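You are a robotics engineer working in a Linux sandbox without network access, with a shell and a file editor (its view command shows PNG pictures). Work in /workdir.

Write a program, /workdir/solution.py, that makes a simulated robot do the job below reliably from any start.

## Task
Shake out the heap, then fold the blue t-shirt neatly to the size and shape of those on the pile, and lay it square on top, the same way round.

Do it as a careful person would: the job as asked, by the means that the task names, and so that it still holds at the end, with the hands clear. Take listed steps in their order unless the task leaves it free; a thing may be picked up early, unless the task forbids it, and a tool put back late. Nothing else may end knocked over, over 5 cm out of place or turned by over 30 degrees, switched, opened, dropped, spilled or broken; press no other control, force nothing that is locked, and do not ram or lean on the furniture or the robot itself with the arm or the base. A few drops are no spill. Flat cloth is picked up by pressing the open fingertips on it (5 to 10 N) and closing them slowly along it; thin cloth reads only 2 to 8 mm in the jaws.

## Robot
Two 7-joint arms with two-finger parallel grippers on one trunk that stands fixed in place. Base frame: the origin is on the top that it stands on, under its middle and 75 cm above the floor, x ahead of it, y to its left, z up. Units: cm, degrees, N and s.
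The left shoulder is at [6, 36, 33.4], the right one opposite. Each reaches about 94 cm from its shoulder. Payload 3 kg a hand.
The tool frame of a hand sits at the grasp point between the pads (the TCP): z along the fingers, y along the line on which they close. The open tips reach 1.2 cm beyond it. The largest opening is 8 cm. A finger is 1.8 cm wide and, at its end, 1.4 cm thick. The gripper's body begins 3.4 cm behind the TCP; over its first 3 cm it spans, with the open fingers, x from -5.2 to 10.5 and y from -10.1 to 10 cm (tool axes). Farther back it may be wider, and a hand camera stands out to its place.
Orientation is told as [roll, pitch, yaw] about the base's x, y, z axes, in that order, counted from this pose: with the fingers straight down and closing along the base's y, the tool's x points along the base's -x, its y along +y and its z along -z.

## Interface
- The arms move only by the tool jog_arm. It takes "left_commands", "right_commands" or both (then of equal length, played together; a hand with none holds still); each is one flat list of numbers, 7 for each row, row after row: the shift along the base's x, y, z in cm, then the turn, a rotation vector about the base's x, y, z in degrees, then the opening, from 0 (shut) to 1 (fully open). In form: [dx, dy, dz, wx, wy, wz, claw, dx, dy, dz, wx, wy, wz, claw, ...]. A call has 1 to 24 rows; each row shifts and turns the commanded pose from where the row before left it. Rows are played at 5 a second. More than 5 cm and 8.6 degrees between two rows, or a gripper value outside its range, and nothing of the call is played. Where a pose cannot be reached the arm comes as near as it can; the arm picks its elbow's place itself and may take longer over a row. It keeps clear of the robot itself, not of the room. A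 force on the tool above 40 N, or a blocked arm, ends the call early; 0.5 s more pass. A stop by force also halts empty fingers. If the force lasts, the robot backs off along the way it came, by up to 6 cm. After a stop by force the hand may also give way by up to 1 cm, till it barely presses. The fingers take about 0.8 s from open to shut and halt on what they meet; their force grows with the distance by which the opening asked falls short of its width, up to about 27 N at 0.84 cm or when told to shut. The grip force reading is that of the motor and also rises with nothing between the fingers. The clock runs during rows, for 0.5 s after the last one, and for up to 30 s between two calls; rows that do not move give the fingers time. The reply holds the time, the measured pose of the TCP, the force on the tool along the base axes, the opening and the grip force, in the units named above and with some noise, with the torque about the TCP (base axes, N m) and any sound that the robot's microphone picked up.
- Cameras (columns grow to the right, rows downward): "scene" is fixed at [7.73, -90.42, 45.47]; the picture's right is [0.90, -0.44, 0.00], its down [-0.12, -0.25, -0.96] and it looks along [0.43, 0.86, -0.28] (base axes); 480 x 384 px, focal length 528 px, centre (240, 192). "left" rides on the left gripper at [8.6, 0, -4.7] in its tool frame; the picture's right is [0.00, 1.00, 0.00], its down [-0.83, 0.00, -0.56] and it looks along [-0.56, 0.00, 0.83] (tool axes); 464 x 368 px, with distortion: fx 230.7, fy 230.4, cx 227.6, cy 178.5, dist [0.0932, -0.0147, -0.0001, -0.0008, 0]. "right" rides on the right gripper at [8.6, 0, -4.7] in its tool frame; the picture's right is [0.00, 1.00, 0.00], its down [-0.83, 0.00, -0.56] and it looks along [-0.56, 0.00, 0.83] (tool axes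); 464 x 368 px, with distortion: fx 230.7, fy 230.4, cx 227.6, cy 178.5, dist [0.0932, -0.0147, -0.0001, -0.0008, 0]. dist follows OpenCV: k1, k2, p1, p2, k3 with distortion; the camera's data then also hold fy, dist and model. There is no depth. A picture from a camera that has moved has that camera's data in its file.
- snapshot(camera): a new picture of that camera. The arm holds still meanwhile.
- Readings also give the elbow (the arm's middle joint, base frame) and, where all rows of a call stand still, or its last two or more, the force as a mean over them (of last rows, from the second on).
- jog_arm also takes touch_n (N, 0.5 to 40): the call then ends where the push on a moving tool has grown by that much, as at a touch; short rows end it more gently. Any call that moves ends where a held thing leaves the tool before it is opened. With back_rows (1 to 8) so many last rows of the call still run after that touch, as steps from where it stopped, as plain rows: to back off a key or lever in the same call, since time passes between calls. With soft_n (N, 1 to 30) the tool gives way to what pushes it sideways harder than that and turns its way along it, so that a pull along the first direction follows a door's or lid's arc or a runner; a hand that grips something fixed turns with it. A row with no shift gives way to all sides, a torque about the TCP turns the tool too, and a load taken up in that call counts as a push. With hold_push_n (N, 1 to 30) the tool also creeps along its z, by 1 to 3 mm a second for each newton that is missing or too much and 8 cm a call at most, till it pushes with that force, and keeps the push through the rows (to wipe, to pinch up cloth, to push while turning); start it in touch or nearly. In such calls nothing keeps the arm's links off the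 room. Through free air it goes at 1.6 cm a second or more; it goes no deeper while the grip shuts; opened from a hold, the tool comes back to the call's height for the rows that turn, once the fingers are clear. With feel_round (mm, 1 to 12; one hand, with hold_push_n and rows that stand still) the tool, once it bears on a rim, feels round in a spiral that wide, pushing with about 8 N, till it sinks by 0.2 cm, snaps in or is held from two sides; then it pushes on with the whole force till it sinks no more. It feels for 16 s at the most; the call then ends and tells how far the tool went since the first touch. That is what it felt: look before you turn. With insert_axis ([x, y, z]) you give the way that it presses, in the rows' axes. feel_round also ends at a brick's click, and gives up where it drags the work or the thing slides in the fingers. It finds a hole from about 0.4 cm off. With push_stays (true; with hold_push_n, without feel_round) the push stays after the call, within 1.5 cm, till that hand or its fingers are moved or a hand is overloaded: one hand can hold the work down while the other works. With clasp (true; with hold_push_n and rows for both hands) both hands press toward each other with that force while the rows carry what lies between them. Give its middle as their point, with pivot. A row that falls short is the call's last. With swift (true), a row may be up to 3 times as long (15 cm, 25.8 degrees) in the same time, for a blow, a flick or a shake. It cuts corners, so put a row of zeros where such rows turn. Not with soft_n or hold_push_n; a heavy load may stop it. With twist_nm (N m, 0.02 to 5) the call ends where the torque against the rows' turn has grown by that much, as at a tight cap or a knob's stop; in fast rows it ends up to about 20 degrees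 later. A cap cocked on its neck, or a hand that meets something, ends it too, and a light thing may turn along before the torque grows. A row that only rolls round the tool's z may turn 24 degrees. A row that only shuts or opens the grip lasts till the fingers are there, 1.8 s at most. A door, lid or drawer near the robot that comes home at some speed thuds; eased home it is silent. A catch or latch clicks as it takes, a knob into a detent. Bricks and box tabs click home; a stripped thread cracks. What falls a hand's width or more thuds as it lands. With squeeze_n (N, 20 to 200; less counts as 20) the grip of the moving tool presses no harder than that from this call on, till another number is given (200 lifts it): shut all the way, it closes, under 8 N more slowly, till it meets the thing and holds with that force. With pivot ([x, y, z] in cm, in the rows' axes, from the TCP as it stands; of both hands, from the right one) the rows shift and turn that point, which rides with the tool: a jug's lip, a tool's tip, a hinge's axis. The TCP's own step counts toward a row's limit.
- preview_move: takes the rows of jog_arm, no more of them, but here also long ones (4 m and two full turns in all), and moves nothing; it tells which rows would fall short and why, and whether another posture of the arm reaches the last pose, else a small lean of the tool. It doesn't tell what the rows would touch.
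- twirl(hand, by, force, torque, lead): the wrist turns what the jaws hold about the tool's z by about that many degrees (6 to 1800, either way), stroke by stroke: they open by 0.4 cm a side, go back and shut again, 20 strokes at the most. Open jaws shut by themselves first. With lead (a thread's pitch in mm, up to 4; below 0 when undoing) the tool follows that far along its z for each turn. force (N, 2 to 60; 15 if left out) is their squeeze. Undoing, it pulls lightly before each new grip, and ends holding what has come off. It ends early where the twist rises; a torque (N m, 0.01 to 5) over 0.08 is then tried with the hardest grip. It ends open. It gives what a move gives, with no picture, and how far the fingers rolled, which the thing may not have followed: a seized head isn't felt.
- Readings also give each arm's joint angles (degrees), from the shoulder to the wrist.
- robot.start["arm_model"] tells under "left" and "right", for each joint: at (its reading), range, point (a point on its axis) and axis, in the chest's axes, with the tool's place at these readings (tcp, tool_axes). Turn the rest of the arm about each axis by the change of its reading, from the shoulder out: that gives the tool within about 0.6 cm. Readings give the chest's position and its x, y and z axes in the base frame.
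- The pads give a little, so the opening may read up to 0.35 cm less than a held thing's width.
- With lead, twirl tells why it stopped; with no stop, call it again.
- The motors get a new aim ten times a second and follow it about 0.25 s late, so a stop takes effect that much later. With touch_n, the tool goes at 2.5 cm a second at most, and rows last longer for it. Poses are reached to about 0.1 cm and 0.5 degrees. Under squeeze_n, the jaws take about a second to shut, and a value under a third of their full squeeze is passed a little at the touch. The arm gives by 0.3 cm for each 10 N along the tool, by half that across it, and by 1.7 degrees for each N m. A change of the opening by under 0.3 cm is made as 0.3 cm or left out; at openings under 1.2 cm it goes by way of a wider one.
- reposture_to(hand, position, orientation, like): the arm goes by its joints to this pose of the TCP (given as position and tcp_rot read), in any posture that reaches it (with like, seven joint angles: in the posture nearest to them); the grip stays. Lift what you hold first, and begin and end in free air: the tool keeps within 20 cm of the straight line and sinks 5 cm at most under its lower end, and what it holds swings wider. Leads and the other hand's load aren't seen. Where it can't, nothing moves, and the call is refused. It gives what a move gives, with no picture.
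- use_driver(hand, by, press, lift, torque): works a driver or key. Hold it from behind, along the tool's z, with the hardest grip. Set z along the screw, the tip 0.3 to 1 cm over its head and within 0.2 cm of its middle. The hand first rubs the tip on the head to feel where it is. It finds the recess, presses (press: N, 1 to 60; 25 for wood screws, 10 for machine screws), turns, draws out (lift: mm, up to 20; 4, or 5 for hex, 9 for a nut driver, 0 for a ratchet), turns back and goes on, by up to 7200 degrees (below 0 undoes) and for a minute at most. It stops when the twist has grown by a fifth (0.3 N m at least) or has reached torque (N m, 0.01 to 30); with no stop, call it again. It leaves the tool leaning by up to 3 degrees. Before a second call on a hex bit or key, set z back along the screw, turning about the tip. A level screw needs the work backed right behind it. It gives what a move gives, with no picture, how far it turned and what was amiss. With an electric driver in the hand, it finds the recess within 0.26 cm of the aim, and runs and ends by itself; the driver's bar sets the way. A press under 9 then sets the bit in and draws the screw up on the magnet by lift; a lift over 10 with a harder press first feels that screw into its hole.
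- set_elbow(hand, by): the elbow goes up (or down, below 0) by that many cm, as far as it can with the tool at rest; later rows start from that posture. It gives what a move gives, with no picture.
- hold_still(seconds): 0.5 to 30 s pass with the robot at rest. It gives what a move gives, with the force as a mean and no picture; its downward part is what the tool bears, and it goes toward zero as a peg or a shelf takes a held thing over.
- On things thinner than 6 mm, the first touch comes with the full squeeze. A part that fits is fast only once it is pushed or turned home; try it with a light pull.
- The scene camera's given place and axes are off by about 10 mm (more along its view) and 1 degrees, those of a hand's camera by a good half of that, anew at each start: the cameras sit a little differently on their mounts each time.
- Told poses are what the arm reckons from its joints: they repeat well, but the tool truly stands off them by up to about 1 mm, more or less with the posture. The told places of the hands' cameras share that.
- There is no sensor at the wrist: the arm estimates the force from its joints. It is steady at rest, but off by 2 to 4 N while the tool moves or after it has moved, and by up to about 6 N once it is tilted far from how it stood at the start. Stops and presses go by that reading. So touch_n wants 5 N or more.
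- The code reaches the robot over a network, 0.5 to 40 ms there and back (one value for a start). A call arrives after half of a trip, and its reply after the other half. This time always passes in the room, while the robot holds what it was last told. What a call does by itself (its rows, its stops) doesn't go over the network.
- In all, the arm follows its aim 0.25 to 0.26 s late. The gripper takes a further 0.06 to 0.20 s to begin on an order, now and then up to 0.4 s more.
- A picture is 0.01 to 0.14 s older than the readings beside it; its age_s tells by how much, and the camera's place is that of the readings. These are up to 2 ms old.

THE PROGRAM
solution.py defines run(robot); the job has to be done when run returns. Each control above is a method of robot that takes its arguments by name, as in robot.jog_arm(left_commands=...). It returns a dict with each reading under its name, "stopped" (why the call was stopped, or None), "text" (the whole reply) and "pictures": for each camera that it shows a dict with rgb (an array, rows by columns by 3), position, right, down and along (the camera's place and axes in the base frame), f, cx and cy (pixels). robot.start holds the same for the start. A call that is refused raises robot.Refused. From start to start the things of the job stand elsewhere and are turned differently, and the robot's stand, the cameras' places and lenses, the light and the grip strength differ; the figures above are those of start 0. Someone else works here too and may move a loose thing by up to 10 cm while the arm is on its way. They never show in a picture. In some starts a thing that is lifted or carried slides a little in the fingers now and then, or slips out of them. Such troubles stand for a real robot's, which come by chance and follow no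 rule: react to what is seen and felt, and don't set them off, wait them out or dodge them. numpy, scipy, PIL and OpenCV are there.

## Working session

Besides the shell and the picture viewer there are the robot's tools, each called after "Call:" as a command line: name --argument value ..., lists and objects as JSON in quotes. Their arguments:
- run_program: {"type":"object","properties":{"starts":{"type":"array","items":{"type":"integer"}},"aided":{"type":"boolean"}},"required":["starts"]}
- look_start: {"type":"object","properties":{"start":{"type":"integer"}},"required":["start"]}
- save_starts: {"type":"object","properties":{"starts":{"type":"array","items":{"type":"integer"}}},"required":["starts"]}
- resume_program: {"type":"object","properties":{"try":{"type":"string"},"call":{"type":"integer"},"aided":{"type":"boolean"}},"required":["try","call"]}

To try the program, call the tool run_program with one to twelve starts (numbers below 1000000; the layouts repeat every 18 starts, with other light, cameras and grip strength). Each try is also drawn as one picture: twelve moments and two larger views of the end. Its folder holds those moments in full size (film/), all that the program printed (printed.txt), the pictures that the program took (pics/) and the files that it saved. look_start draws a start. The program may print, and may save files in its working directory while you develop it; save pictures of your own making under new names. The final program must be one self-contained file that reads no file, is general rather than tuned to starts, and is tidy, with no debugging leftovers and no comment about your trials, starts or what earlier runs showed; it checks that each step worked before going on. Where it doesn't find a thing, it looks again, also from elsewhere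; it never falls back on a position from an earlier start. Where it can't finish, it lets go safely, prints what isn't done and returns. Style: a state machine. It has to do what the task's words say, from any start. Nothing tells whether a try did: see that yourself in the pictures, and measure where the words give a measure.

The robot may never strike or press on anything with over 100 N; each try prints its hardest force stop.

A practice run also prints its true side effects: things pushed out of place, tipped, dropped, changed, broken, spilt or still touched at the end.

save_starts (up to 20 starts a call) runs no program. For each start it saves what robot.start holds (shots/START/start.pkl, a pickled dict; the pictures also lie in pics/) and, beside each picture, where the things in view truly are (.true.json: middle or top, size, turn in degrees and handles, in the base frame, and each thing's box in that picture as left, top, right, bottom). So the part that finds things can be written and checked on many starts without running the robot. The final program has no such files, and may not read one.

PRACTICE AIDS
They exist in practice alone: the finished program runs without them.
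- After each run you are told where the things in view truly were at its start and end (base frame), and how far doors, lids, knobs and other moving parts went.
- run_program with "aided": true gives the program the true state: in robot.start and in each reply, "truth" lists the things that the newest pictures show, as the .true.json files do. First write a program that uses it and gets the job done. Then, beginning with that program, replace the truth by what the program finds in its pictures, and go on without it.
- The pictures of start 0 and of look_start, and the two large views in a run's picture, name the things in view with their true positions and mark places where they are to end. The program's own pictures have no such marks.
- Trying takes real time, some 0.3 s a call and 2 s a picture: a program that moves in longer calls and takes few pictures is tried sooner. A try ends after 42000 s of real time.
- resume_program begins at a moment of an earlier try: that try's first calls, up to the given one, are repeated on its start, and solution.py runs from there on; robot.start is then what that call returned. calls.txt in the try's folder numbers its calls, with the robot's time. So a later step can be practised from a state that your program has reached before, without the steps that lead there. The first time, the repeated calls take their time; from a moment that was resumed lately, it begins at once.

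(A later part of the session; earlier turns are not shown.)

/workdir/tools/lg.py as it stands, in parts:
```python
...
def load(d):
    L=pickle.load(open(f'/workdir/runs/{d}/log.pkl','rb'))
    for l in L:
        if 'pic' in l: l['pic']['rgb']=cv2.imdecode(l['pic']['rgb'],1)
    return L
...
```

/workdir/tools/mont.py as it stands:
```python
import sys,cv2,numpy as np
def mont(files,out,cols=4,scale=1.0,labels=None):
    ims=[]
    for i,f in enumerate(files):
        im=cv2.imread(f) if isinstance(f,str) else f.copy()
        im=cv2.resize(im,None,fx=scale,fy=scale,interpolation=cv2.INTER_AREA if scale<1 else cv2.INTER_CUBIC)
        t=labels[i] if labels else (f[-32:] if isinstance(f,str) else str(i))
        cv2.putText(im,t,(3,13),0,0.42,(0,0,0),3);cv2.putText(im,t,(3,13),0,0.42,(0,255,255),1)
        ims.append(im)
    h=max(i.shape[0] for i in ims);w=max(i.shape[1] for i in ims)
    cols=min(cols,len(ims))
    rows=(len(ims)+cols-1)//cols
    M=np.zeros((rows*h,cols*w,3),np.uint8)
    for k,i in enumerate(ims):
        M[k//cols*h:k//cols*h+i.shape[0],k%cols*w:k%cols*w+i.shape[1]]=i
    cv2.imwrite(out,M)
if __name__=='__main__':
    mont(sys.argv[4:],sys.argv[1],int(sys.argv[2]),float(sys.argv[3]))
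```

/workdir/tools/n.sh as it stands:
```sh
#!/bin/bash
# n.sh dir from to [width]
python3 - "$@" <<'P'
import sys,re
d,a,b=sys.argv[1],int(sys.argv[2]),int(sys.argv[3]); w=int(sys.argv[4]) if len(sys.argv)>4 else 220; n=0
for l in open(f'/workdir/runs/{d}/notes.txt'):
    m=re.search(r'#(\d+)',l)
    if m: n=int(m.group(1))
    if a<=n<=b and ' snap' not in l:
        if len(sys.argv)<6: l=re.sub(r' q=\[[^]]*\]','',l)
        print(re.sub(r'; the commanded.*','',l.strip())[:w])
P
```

View /workdir/view/a.png

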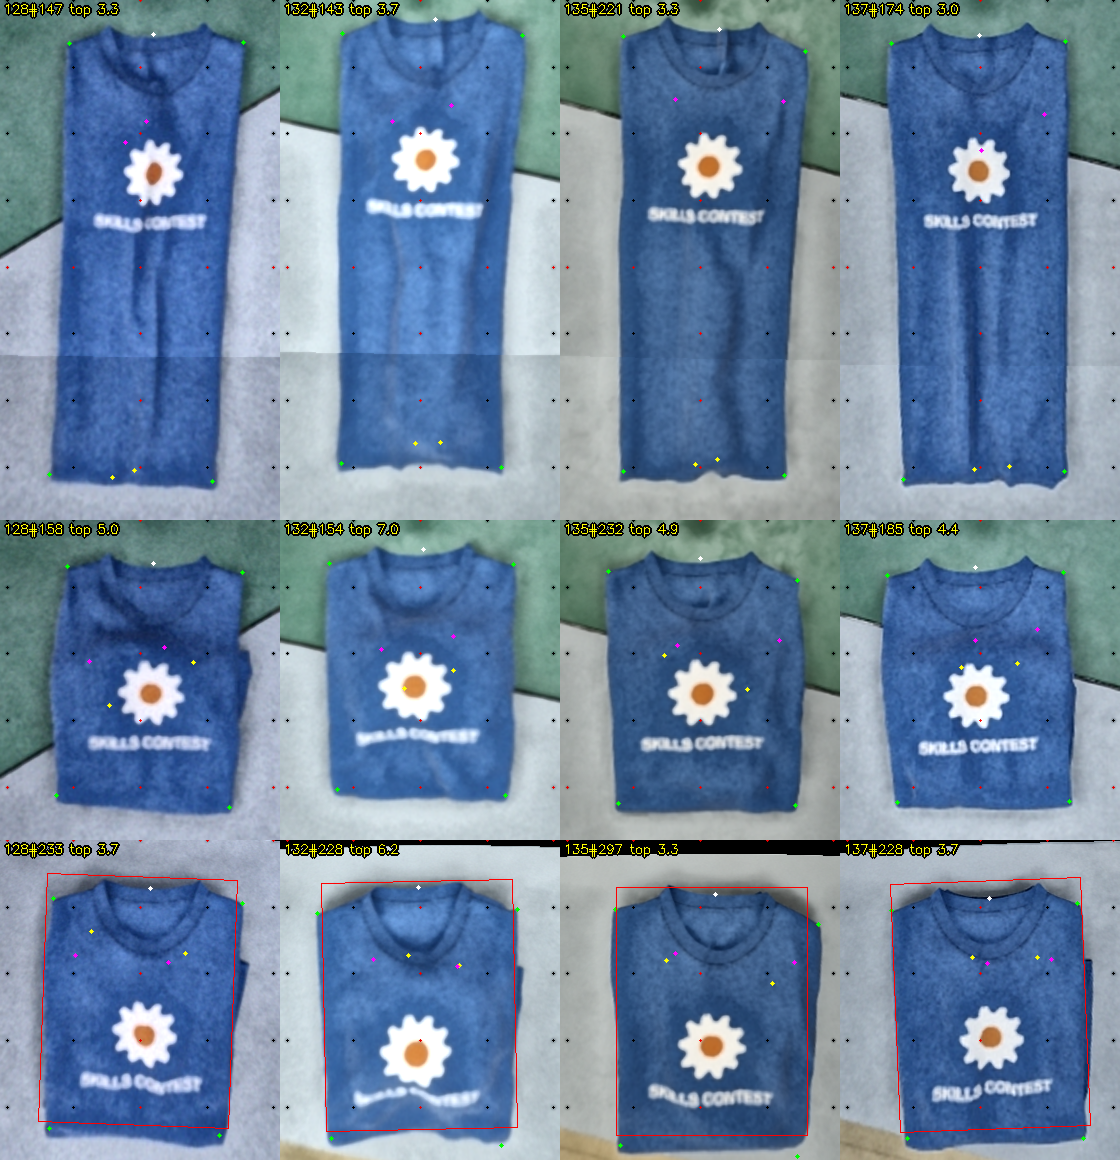

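```bash
cd /workdir && tools/n.sh 032_start134 144 152 460 q | sed 's/F=\[[^]]*\]//g'; grep -h SHORT runs/02[6-9]*/notes.txt runs/03*/notes.txt | sed 's/ [lr]\[.*SHORT//' | cut -c1-200 | head -40; ls runs/032_start132/film runs/032_start132/pics | head -30; sed -n 150,154p runs/032_start134/calls.txt | cut -c1-300
```

```text
STATE lay_flat after #144 t=255 grips={'left': (64.7, -14.5), 'right': (35.4, -37.9)} pile=[(68.2, 51.7), 0.3]
#145 jog n=8S dt=4.0 t=259 re=2 l[64.8,-14.4,11.4][0,0,-142]  o=4.00 q=[14,69,50,59,-49,71,-83] r[35.4,-37.8,11.5][4,9,20]  o=3.97 q=[-22,-11,21,168,8,32,-29]
#146 jog n=3 dt=1.9 t=261 re=12 l[64.6,-14.6,1.4][0,0,-142]  o=4.00 q=[18,78,45,54,-50,64,-84] r[35.4,-37.9,1.6][4,9,20]  o=3.97 q=[-20,16,11,164,-22,11,-8]
#147 jog n=8H dt=7.6 t=268 re=90 l[64.7,-14.7,0.8][0,0,-141]  o=0.25 q=[19,79,45,53,-50,64,-84] r[35.4,-37.9,1.0][4,9,20]  o=0.59 q=[-20,17,10,164,-23,10,-8]
#148 jog n=10S dt=3.0 t=271 re=33 l[34.0,18.8,68.0][0,0,-90]  o=0.25 q=[-89,37,150,92,-20,119,-34] r[33.9,-18.7,68.1][0,0,71]  o=0.34 q=[-1,-30,19,92,10,116,-52]
#149 jog n=1 dt=0.7 t=272 re=6 l[34.0,20.0,68.0][0,0,-90]  o=0.25 q=[-89,38,150,92,-21,120,-34] r[34.0,-20.0,68.1][0,0,71]  o=0.34 q=[-1,-31,17,93,9,116,-54]
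#150 jog n=1 dt=0.8 t=273 re=5 l[33.9,21.3,68.0][0,0,-90]  o=0.25 q=[-89,40,151,93,-22,121,-34] r[33.9,-21.3,68.1][0,0,71]  o=0.34 q=[-1,-32,16,94,9,116,-55]
#151 jog n=1 dt=0.7 t=274 re=5 l[33.9,22.5,68.0][0,0,-90]  o=0.25 q=[-90,42,151,94,-22,122,-35] r[33.9,-22.4,68.1][0,0,71]  o=0.34 q=[-1,-32,14,94,8,117,-56]
#152 jog n=23S dt=1.8 t=275 re=15 l[14.9,21.6,67.5][0,0,-90]  o=0.25 q=[-41,62,164,103,-20,135,27] r[12.6,-21.7,67.3][0,0,72]  o=0.34 q=[3,-59,14,106,16,131,-51] SHORT as far as the arm can: row 5 (row 5: joint 3 at its end (1 is at the shoulder); short by 2.2 cm and 0.0 degrees) right_position: [12.58, -21.72, 67.28] right_tcp_rot: [0.0, 0.0, 71.5] right_force: [0.9, 2.7, -0.9] right_torque: [0.0, 0.04,
  #46 jog n=24S dt=3.8 t=63 re=4 oached as far as the arm can: row 14 (row 14: the arm would meet the other arm; short by 5.5 cm and 1.0 degrees) right_position: [70.33, -13.56, 50.05] right_tcp_rot: 
  #47 jog n=3 dt=3.0 t=66 re=2 of reach, approached as far as the arm can: row 3 (row 3: the arm is stretched; short by 0.7 cm and 0.0 degrees) left joints allow a turn about the tool's z of: [260.0, 
  #34 jog n=14S dt=4.7 t=40 re=158  reach, approached as far as the arm can: row 12 (row 12: the arm is stretched; short by 5.2 cm and 6.0 degrees) right joints allow a turn about the tool's z of: [14
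  #46 jog n=14S dt=4.1 t=65 re=64  reach, approached as far as the arm can: row 12 (row 12: the arm is stretched; short by 4.8 cm and 6.0 degrees) right joints allow a turn about the tool's z of: [210
  #101 jog n=10S dt=5.7 t=160 re=4 oached as far as the arm can: row 10 (row 10: the arm would meet the other arm; short by 1.3 cm and 4.0 degrees) right_position: [21.52, 19.09, 11.63] right_tcp_rot:
  #106 jog n=11S dt=2.0 t=178 re=3 proached as far as the arm can: row 2 (row 2: the arm would meet the other arm; short by 7.1 cm and 3.0 degrees) left joints allow a turn about the tool's z of: [50.
  #44 jog n=13S dt=3.6 t=55 re=117  reach, approached as far as the arm can: row 11 (row 11: the arm is stretched; short by 5.4 cm and 7.0 degrees) right joints allow a turn about the tool's z of: [70
  #56 jog n=13S dt=3.9 t=80 re=56  reach, approached as far as the arm can: row 11 (row 11: the arm is stretched; short by 3.6 cm and 4.0 degrees) right joints allow a turn about the tool's z of: [210
  #95 jog n=14S dt=4.0 t=151 re=63  reach, approached as far as the arm can: row 12 (row 12: the arm is stretched; short by 3.4 cm and 4.0 degrees) right joints allow a turn about the tool's z of: [18
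  #107 jog n=14S dt=5.0 t=180 re=68  reach, approached as far as the arm can: row 12 (row 12: the arm is stretched; short by 5.3 cm and 7.0 degrees) right joints allow a turn about the tool's z of: [2
  #44 jog n=13S dt=3.8 t=56 re=123  reach, approached as far as the arm can: row 11 (row 11: the arm is stretched; short by 4.5 cm and 5.0 degrees) right joints allow a turn about the tool's z of: [14
  #56 jog n=13S dt=3.9 t=80 re=64  reach, approached as far as the arm can: row 11 (row 11: the arm is stretched; short by 4.6 cm and 6.0 degrees) right joints allow a turn about the tool's z of: [230
  #43 jog n=14S dt=4.9 t=53 re=139  reach, approached as far as the arm can: row 12 (row 12: the arm is stretched; short by 4.8 cm and 6.0 degrees) right joints allow a turn about the tool's z of: [13
  #55 jog n=14S dt=4.5 t=79 re=74  reach, approached as far as the arm can: row 12 (row 12: the arm is stretched; short by 4.8 cm and 6.0 degrees) right joints allow a turn about the tool's z of: [250
  #88 jog n=14S dt=4.0 t=137 re=69  reach, approached as far as the arm can: row 12 (row 12: the arm is stretched; short by 2.2 cm and 2.0 degrees) right joints allow a turn about the tool's z of: [11
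  #100 jog n=14S dt=4.7 t=162 re=90  reach, approached as far as the arm can: row 12 (row 12: the arm is stretched; short by 4.7 cm and 6.0 degrees) right joints allow a turn about the tool's z of: [2
  #112 jog n=13S dt=4.0 t=186 re=61  reach, approached as far as the arm can: row 11 (row 11: the arm is stretched; short by 5.0 cm and 6.0 degrees) right joints allow a turn about the tool's z of: [7
  #44 jog n=13S dt=3.8 t=56 re=107  reach, approached as far as the arm can: row 11 (row 11: the arm is stretched; short by 5.3 cm and 7.0 degrees) right joints allow a turn about the tool's z of: [15
  #56 jog n=13S dt=4.2 t=85 re=54  reach, approached as far as the arm can: row 11 (row 11: the arm is stretched; short by 4.8 cm and 5.0 degrees) right joints allow a turn about the tool's z of: [210
  #34 jog n=13S dt=3.5 t=38 re=126  reach, approached as far as the arm can: row 11 (row 11: the arm is stretched; short by 4.3 cm and 5.0 degrees) right joints allow a turn about the tool's z of: [16
  #46 jog n=13S dt=3.8 t=62 re=69  reach, approached as far as the arm can: row 11 (row 11: the arm is stretched; short by 4.5 cm and 5.0 degrees) right joints allow a turn about the tool's z of: [210
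  #79 jog n=14S dt=3.8 t=119 re=51  reach, approached as far as the arm can: row 12 (row 12: the arm is stretched; short by 3.4 cm and 4.0 degrees) right joints allow a turn about the tool's z of: [16
  #91 jog n=14S dt=4.9 t=143 re=94  reach, approached as far as the arm can: row 12 (row 12: the arm is stretched; short by 4.8 cm and 6.0 degrees) right joints allow a turn about the tool's z of: [80
  #242 jog n=19S dt=4.5 t=384 re=74  reach, approached as far as the arm can: row 19 (row 19: the arm is stretched; short by 0.6 cm and 0.0 degrees) left joints allow a turn about the tool's z of: [16
  #236 jog n=19S dt=4.8 t=400 re=86  reach, approached as far as the arm can: row 19 (row 19: the arm is stretched; short by 1.1 cm and 1.0 degrees) left joints allow a turn about the tool's z of: [0.
  #112 jog n=10S dt=5.5 t=178 re=4 oached as far as the arm can: row 10 (row 10: the arm would meet the other arm; short by 1.3 cm and 4.0 degrees) right_position: [22.35, 18.37, 11.52] right_tcp_rot:
  #222 jog n=22S dt=4.7 t=441 re=79 oached as far as the arm can: row 21 (row 21: the arm would meet the other arm; short by 3.1 cm and 0.0 degrees) right_position: [22.18, 13.78, 12.71] right_tcp_rot
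  #248 jog n=22S dt=5.4 t=498 re=93 oached as far as the arm can: row 21 (row 21: the arm would meet the other arm; short by 3.1 cm and 0.0 degrees) right_position: [21.64, 13.87, 12.72] right_tcp_rot
  #155 jog n=8S dt=4.7 t=288 re=3 proached as far as the arm can: row 4 (row 4: the arm would meet the other arm; short by 1.3 cm and 0.0 degrees) right_position: [58.85, -34.17, 25.76] right_tcp_rot:
  #57 jog n=3 dt=1.8 t=87 re=18 of reach, approached as far as the arm can: row 3 (row 3: the arm is stretched; short by 2.8 cm and 0.0 degrees) right joints allow a turn about the tool's z of: [210.0
  #68 jog n=3 dt=2.0 t=110 re=24 of reach, approached as far as the arm can: row 3 (row 3: the arm is stretched; short by 2.8 cm and 0.0 degrees) right joints allow a turn about the tool's z of: [220.
  #53 jog n=14S dt=3.7 t=64 re=167  reach, approached as far as the arm can: row 10 (row 10: the arm is stretched; short by 1.4 cm and 2.0 degrees) right joints allow a turn about the tool's z of: [90
  #165 jog n=22S dt=7.5 t=296 re=69 oached as far as the arm can: row 21 (row 21: the arm would meet the other arm; short by 2.2 cm and 0.0 degrees) right_position: [21.48, 15.78, 12.43] right_tcp_rot
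  #83 jog n=22S dt=6.9 t=145 re=214 oached as far as the arm can: row 21 (row 21: the arm would meet the other arm; short by 3.3 cm and 0.0 degrees) right_position: [21.52, 15.94, 12.55] right_tcp_rot
  #118 jog n=14S dt=3.8 t=206 re=33  reach, approached as far as the arm can: row 10 (row 10: the arm is stretched; short by 2.0 cm and 3.0 degrees) right joints allow a turn about the tool's z of: [8
  #152 jog n=23S dt=1.8 t=275 re=15 as far as the arm can: row 5 (row 5: joint 3 at its end (1 is at the shoulder); short by 2.2 cm and 0.0 degrees) right_position: [12.58, -21.72, 67.28] right_tcp_ro
runs/032_start132/film:
00_0s.png
01_23s.png
02_40s.png
03_67s.png
04_94s.png
05_119s.png
06_158s.png
07_188s.png
08_238s.png
09_296s.png
10_352s.png
11_433s.png

runs/032_start132/pics:
000_left.json
000_left.png
000_right.json
000_right.png
000_scene.json
000_scene.png
003_left.json
003_left.png
006_left.json
006_left.png
010_left.json
010_left.png
013_left.json
013_left.png
021_left.json
150 272.9 s jog_arm
151 273.6 s jog_arm
152 275.4 s jog_arm
153 277.1 s jog_arm
154 278.7 s jog_arm
```

View /workdir/runs/032_start132/film.png

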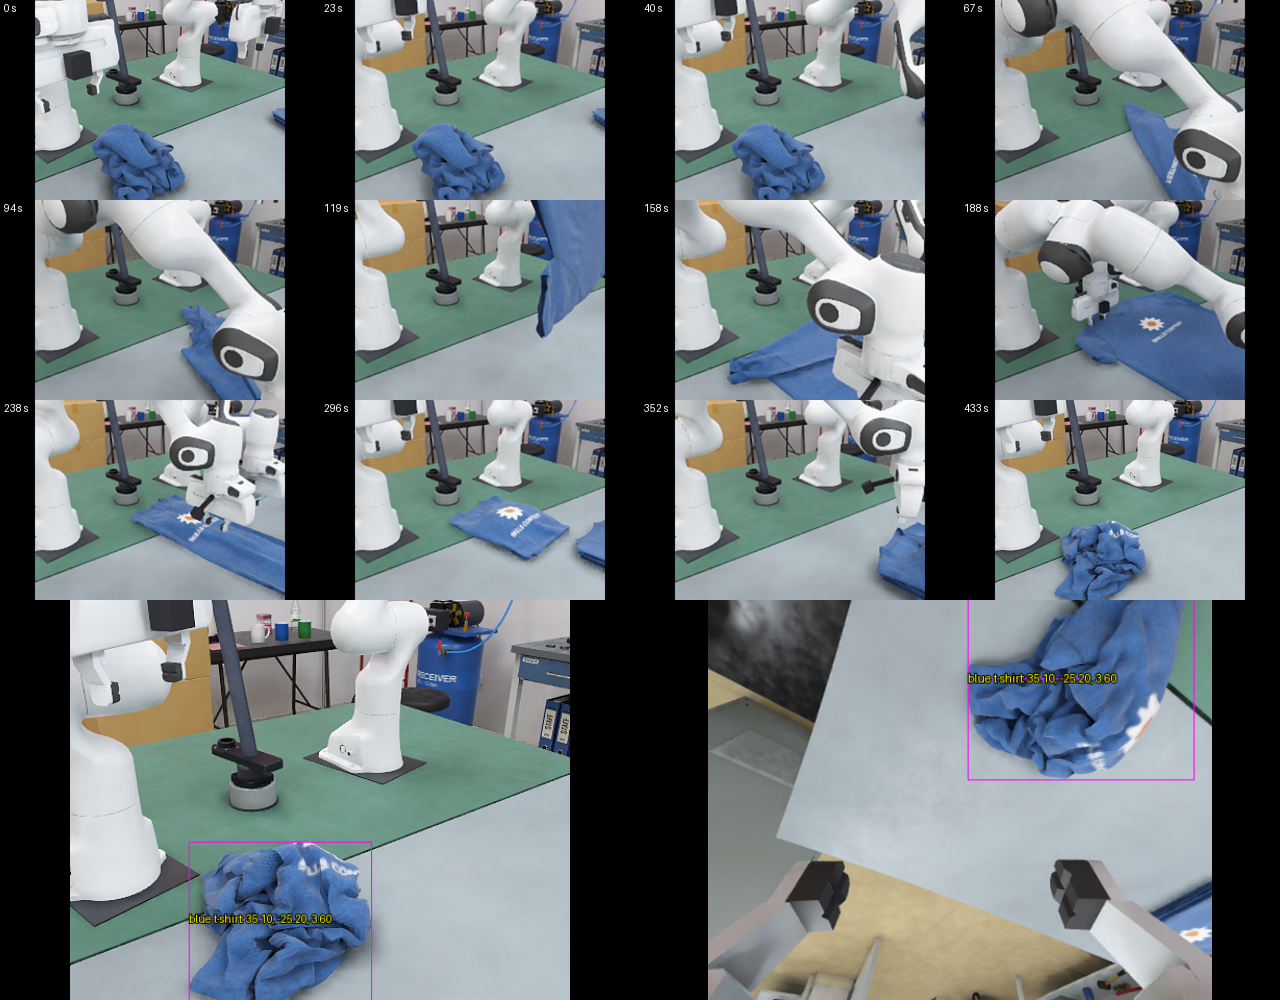

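```bash
cd /workdir && python3 - <<'E'
import re,glob
for f in sorted(glob.glob('runs/02[7-9]*/notes.txt')+glob.glob('runs/03*/notes.txt')):
    st=None; rows=[]
    def flush():
        if st and rows and max(abs(q[2]) for r in rows for q in r)>60: print(f[5:17],st,' | '.join(' '.join('%d,%d'%(q[1],q[2]) for q in r) for r in rows[:2]+rows[-1:]))
    for l in open(f):
        if l.startswith('STATE'): flush(); st=' '.join(l.split()[1:4:2]); rows=[]; on=False
        elif 'jog' in l and st:
            if re.search(r'n=\d+H',l): on=True
            if on: rows.append([eval(x) for x in re.findall(r'q=(\[[^]]*\])',l)])
E
grep -h "set " runs/0*/notes.txt | head -5 | cut -c1-250; grep -l set_elbow runs/*/solution.py | head -3
```

```text
027_start54/ lay_flat #87 68,-12 73,32 | -31,-6 -40,28 | 50,-14 -63,131
027_start54/ fold_side #100 70,-3 -45,148 | 68,-1 -45,146 | 61,-3 -38,139
027_start64/ lay_flat #109 63,18 66,35 | -34,20 -40,29 | 53,26 -64,129
028_start72/ spread #92 59,5 19,32 | 9,0 4,58 | -1,3 -10,67
028_start72/ lay_flat #107 74,20 -59,132 | -34,18 -32,11 | 56,24 53,12
028_start74/ spread #112 26,-4 26,22 | 12,-17 6,58 | 3,-16 -6,70
028_start74/ lay_flat #126 56,2 65,39 | -30,-13 -43,32 | 57,-25 -72,123
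028_start74/ lay_flat #148 72,20 -35,131 | -32,15 -31,13 | 55,17 55,14
028_start74/ lay_flat #167 70,-3 -40,126 | -31,-5 -32,14 | 55,-13 55,16
028_start78/ fold_side #114 68,14 -43,138 | 70,14 -42,138 | 62,15 -35,129
028_start81/ lay_flat #118 70,2 74,30 | -30,6 -39,28 | 54,3 -66,132
028_start81/ fold_side #131 68,13 -42,140 | 68,14 -40,138 | 68,14 -40,138
028_start81/ fetch_pile #165 49,-7 | -20,-9 -39,3 | -6,38 -40,0
028_start82/ lay_flat #114 70,-15 -47,120 | -32,-15 -32,17 | 57,-26 56,19
028_start82/ lay_flat #134 70,-4 -47,120 | -31,-6 -32,15 | 54,-14 55,18
028_start82/ fold_side #146 67,-4 -48,136 | 68,-3 -47,135 | 61,-3 -41,128
028_start86/ spread #82 21,-14 64,20 | 7,-65 1,22 | -9,-72 -4,20
028_start86/ fold_side #111 69,-11 -46,143 | 69,-11 -45,143 | 62,-11 -38,136
028_start86/ shake #138 -55,143 | 22,133 | 60,50
029_start100 lay_flat #71 80,46 16,20 | 37,147 -30,24 | 79,70 58,28
029_start100 lay_flat #142 71,20 -74,124 | -32,23 -33,24 | 55,26 56,29
029_start100 turn_over #158 18,-1 18,23 | 6,14 3,39 | 52,-12 -35,113
029_start100 turn_over #188 18,-11 16,1 | 7,-36 2,-2 | 49,-4 -36,113
029_start100 turn_over #215 16,-3 16,6 | 6,-19 2,9 | 44,-1 -37,102
029_start100 turn_over #241 16,-2 15,5 | 6,-12 2,3 | 45,0 -37,101
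029_start101 turn_over #116 19,1 21,1 | 11,-5 4,-11 | 44,6 -31,120
029_start90/ turn_over #84 20,-4 23,5 | 14,24 6,12 | 43,28 -44,111
029_start90/ turn_over #170 21,-12 21,0 | 12,-52 3,-9 | 51,-6 -27,122
029_start92/ lay_flat #165 69,15 -70,138 | -29,20 42,145 | 55,21 80,70
029_start96/ lay_flat #143 63,25 58,34 | -37,24 -40,27 | 57,33 -65,131
031_start112 spread #109 17,0 22,28 | 8,-18 5,54 | -7,-12 -14,62
031_start120 turn_over #153 56,4 18,-4 | 4,0 2,-18 | 68,71 -35,106
031_start125 turn_over #72 64,33 18,2 | 4,44 1,-16 | 74,81 -36,106
031_start125 fold_side #151 68,-5 -42,142 | 68,-4 -42,142 | 61,-4 -34,133
032_start126 turn_over #132 46,16 20,24 | 5,20 3,56 | 54,7 -36,113
032_start126 turn_over #175 69,42 16,14 | 12,60 3,24 | 54,6 -36,113
032_start134 shake #113 18,29 | 18,66 | 59,47
032_start134 lay_flat #144 79,45 17,10 | 37,150 -30,19 | 52,164 -50,14
032_start135 lay_flat #152 54,33 66,30 | -31,9 -38,27 | 52,10 -64,133
032_start137 fold_side #162 69,27 -42,141 | 71,27 -41,140 | 64,28 -33,131
```

```bash
cd /workdir && python3 - <<'E'
import sys; sys.path.insert(0,'tools')
from lg import *
a=cv2.imread('runs/032_start132/film/09_296s.png'); b=cv2.imread('runs/032_start132/film/10_352s.png'); print(a.shape)
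L=load('032_start132'); P={l['n']:l['pic']['rgb'][:,:,::-1] for l in L if 'pic' in l}; print(list(P))
h,w=a.shape[:2]
R=lambda x:cv2.resize(np.ascontiguousarray(x),(600,450),interpolation=cv2.INTER_CUBIC)
cv2.imwrite('view/a.png',np.vstack([np.hstack([R(a[int(.4*h):int(.9*h),int(.33*w):int(.9*w)]),R(b[int(.5*h):,int(.5*w):]),R(P[231][:200,70:337])]),np.hstack([R(P[228][20:220,100:367]),R(P[237][:260,60:407]),R(P[154][:260,60:407])])]))
E
```

```text
(400, 640, 3)
[3, 6, 9, 12, 18, 21, 24, 30, 33, 40, 43, 46, 49, 58, 61, 70, 73, 87, 90, 103, 106, 116, 119, 127, 130, 140, 143, 151, 154, 157, 160, 167, 170, 177, 180, 186, 189, 192, 195, 198, 201, 208, 211, 214, 217, 225, 228, 231, 234, 237, 251, 254, 261, 264, 271, 274, 281, 284, 288, 291]
```

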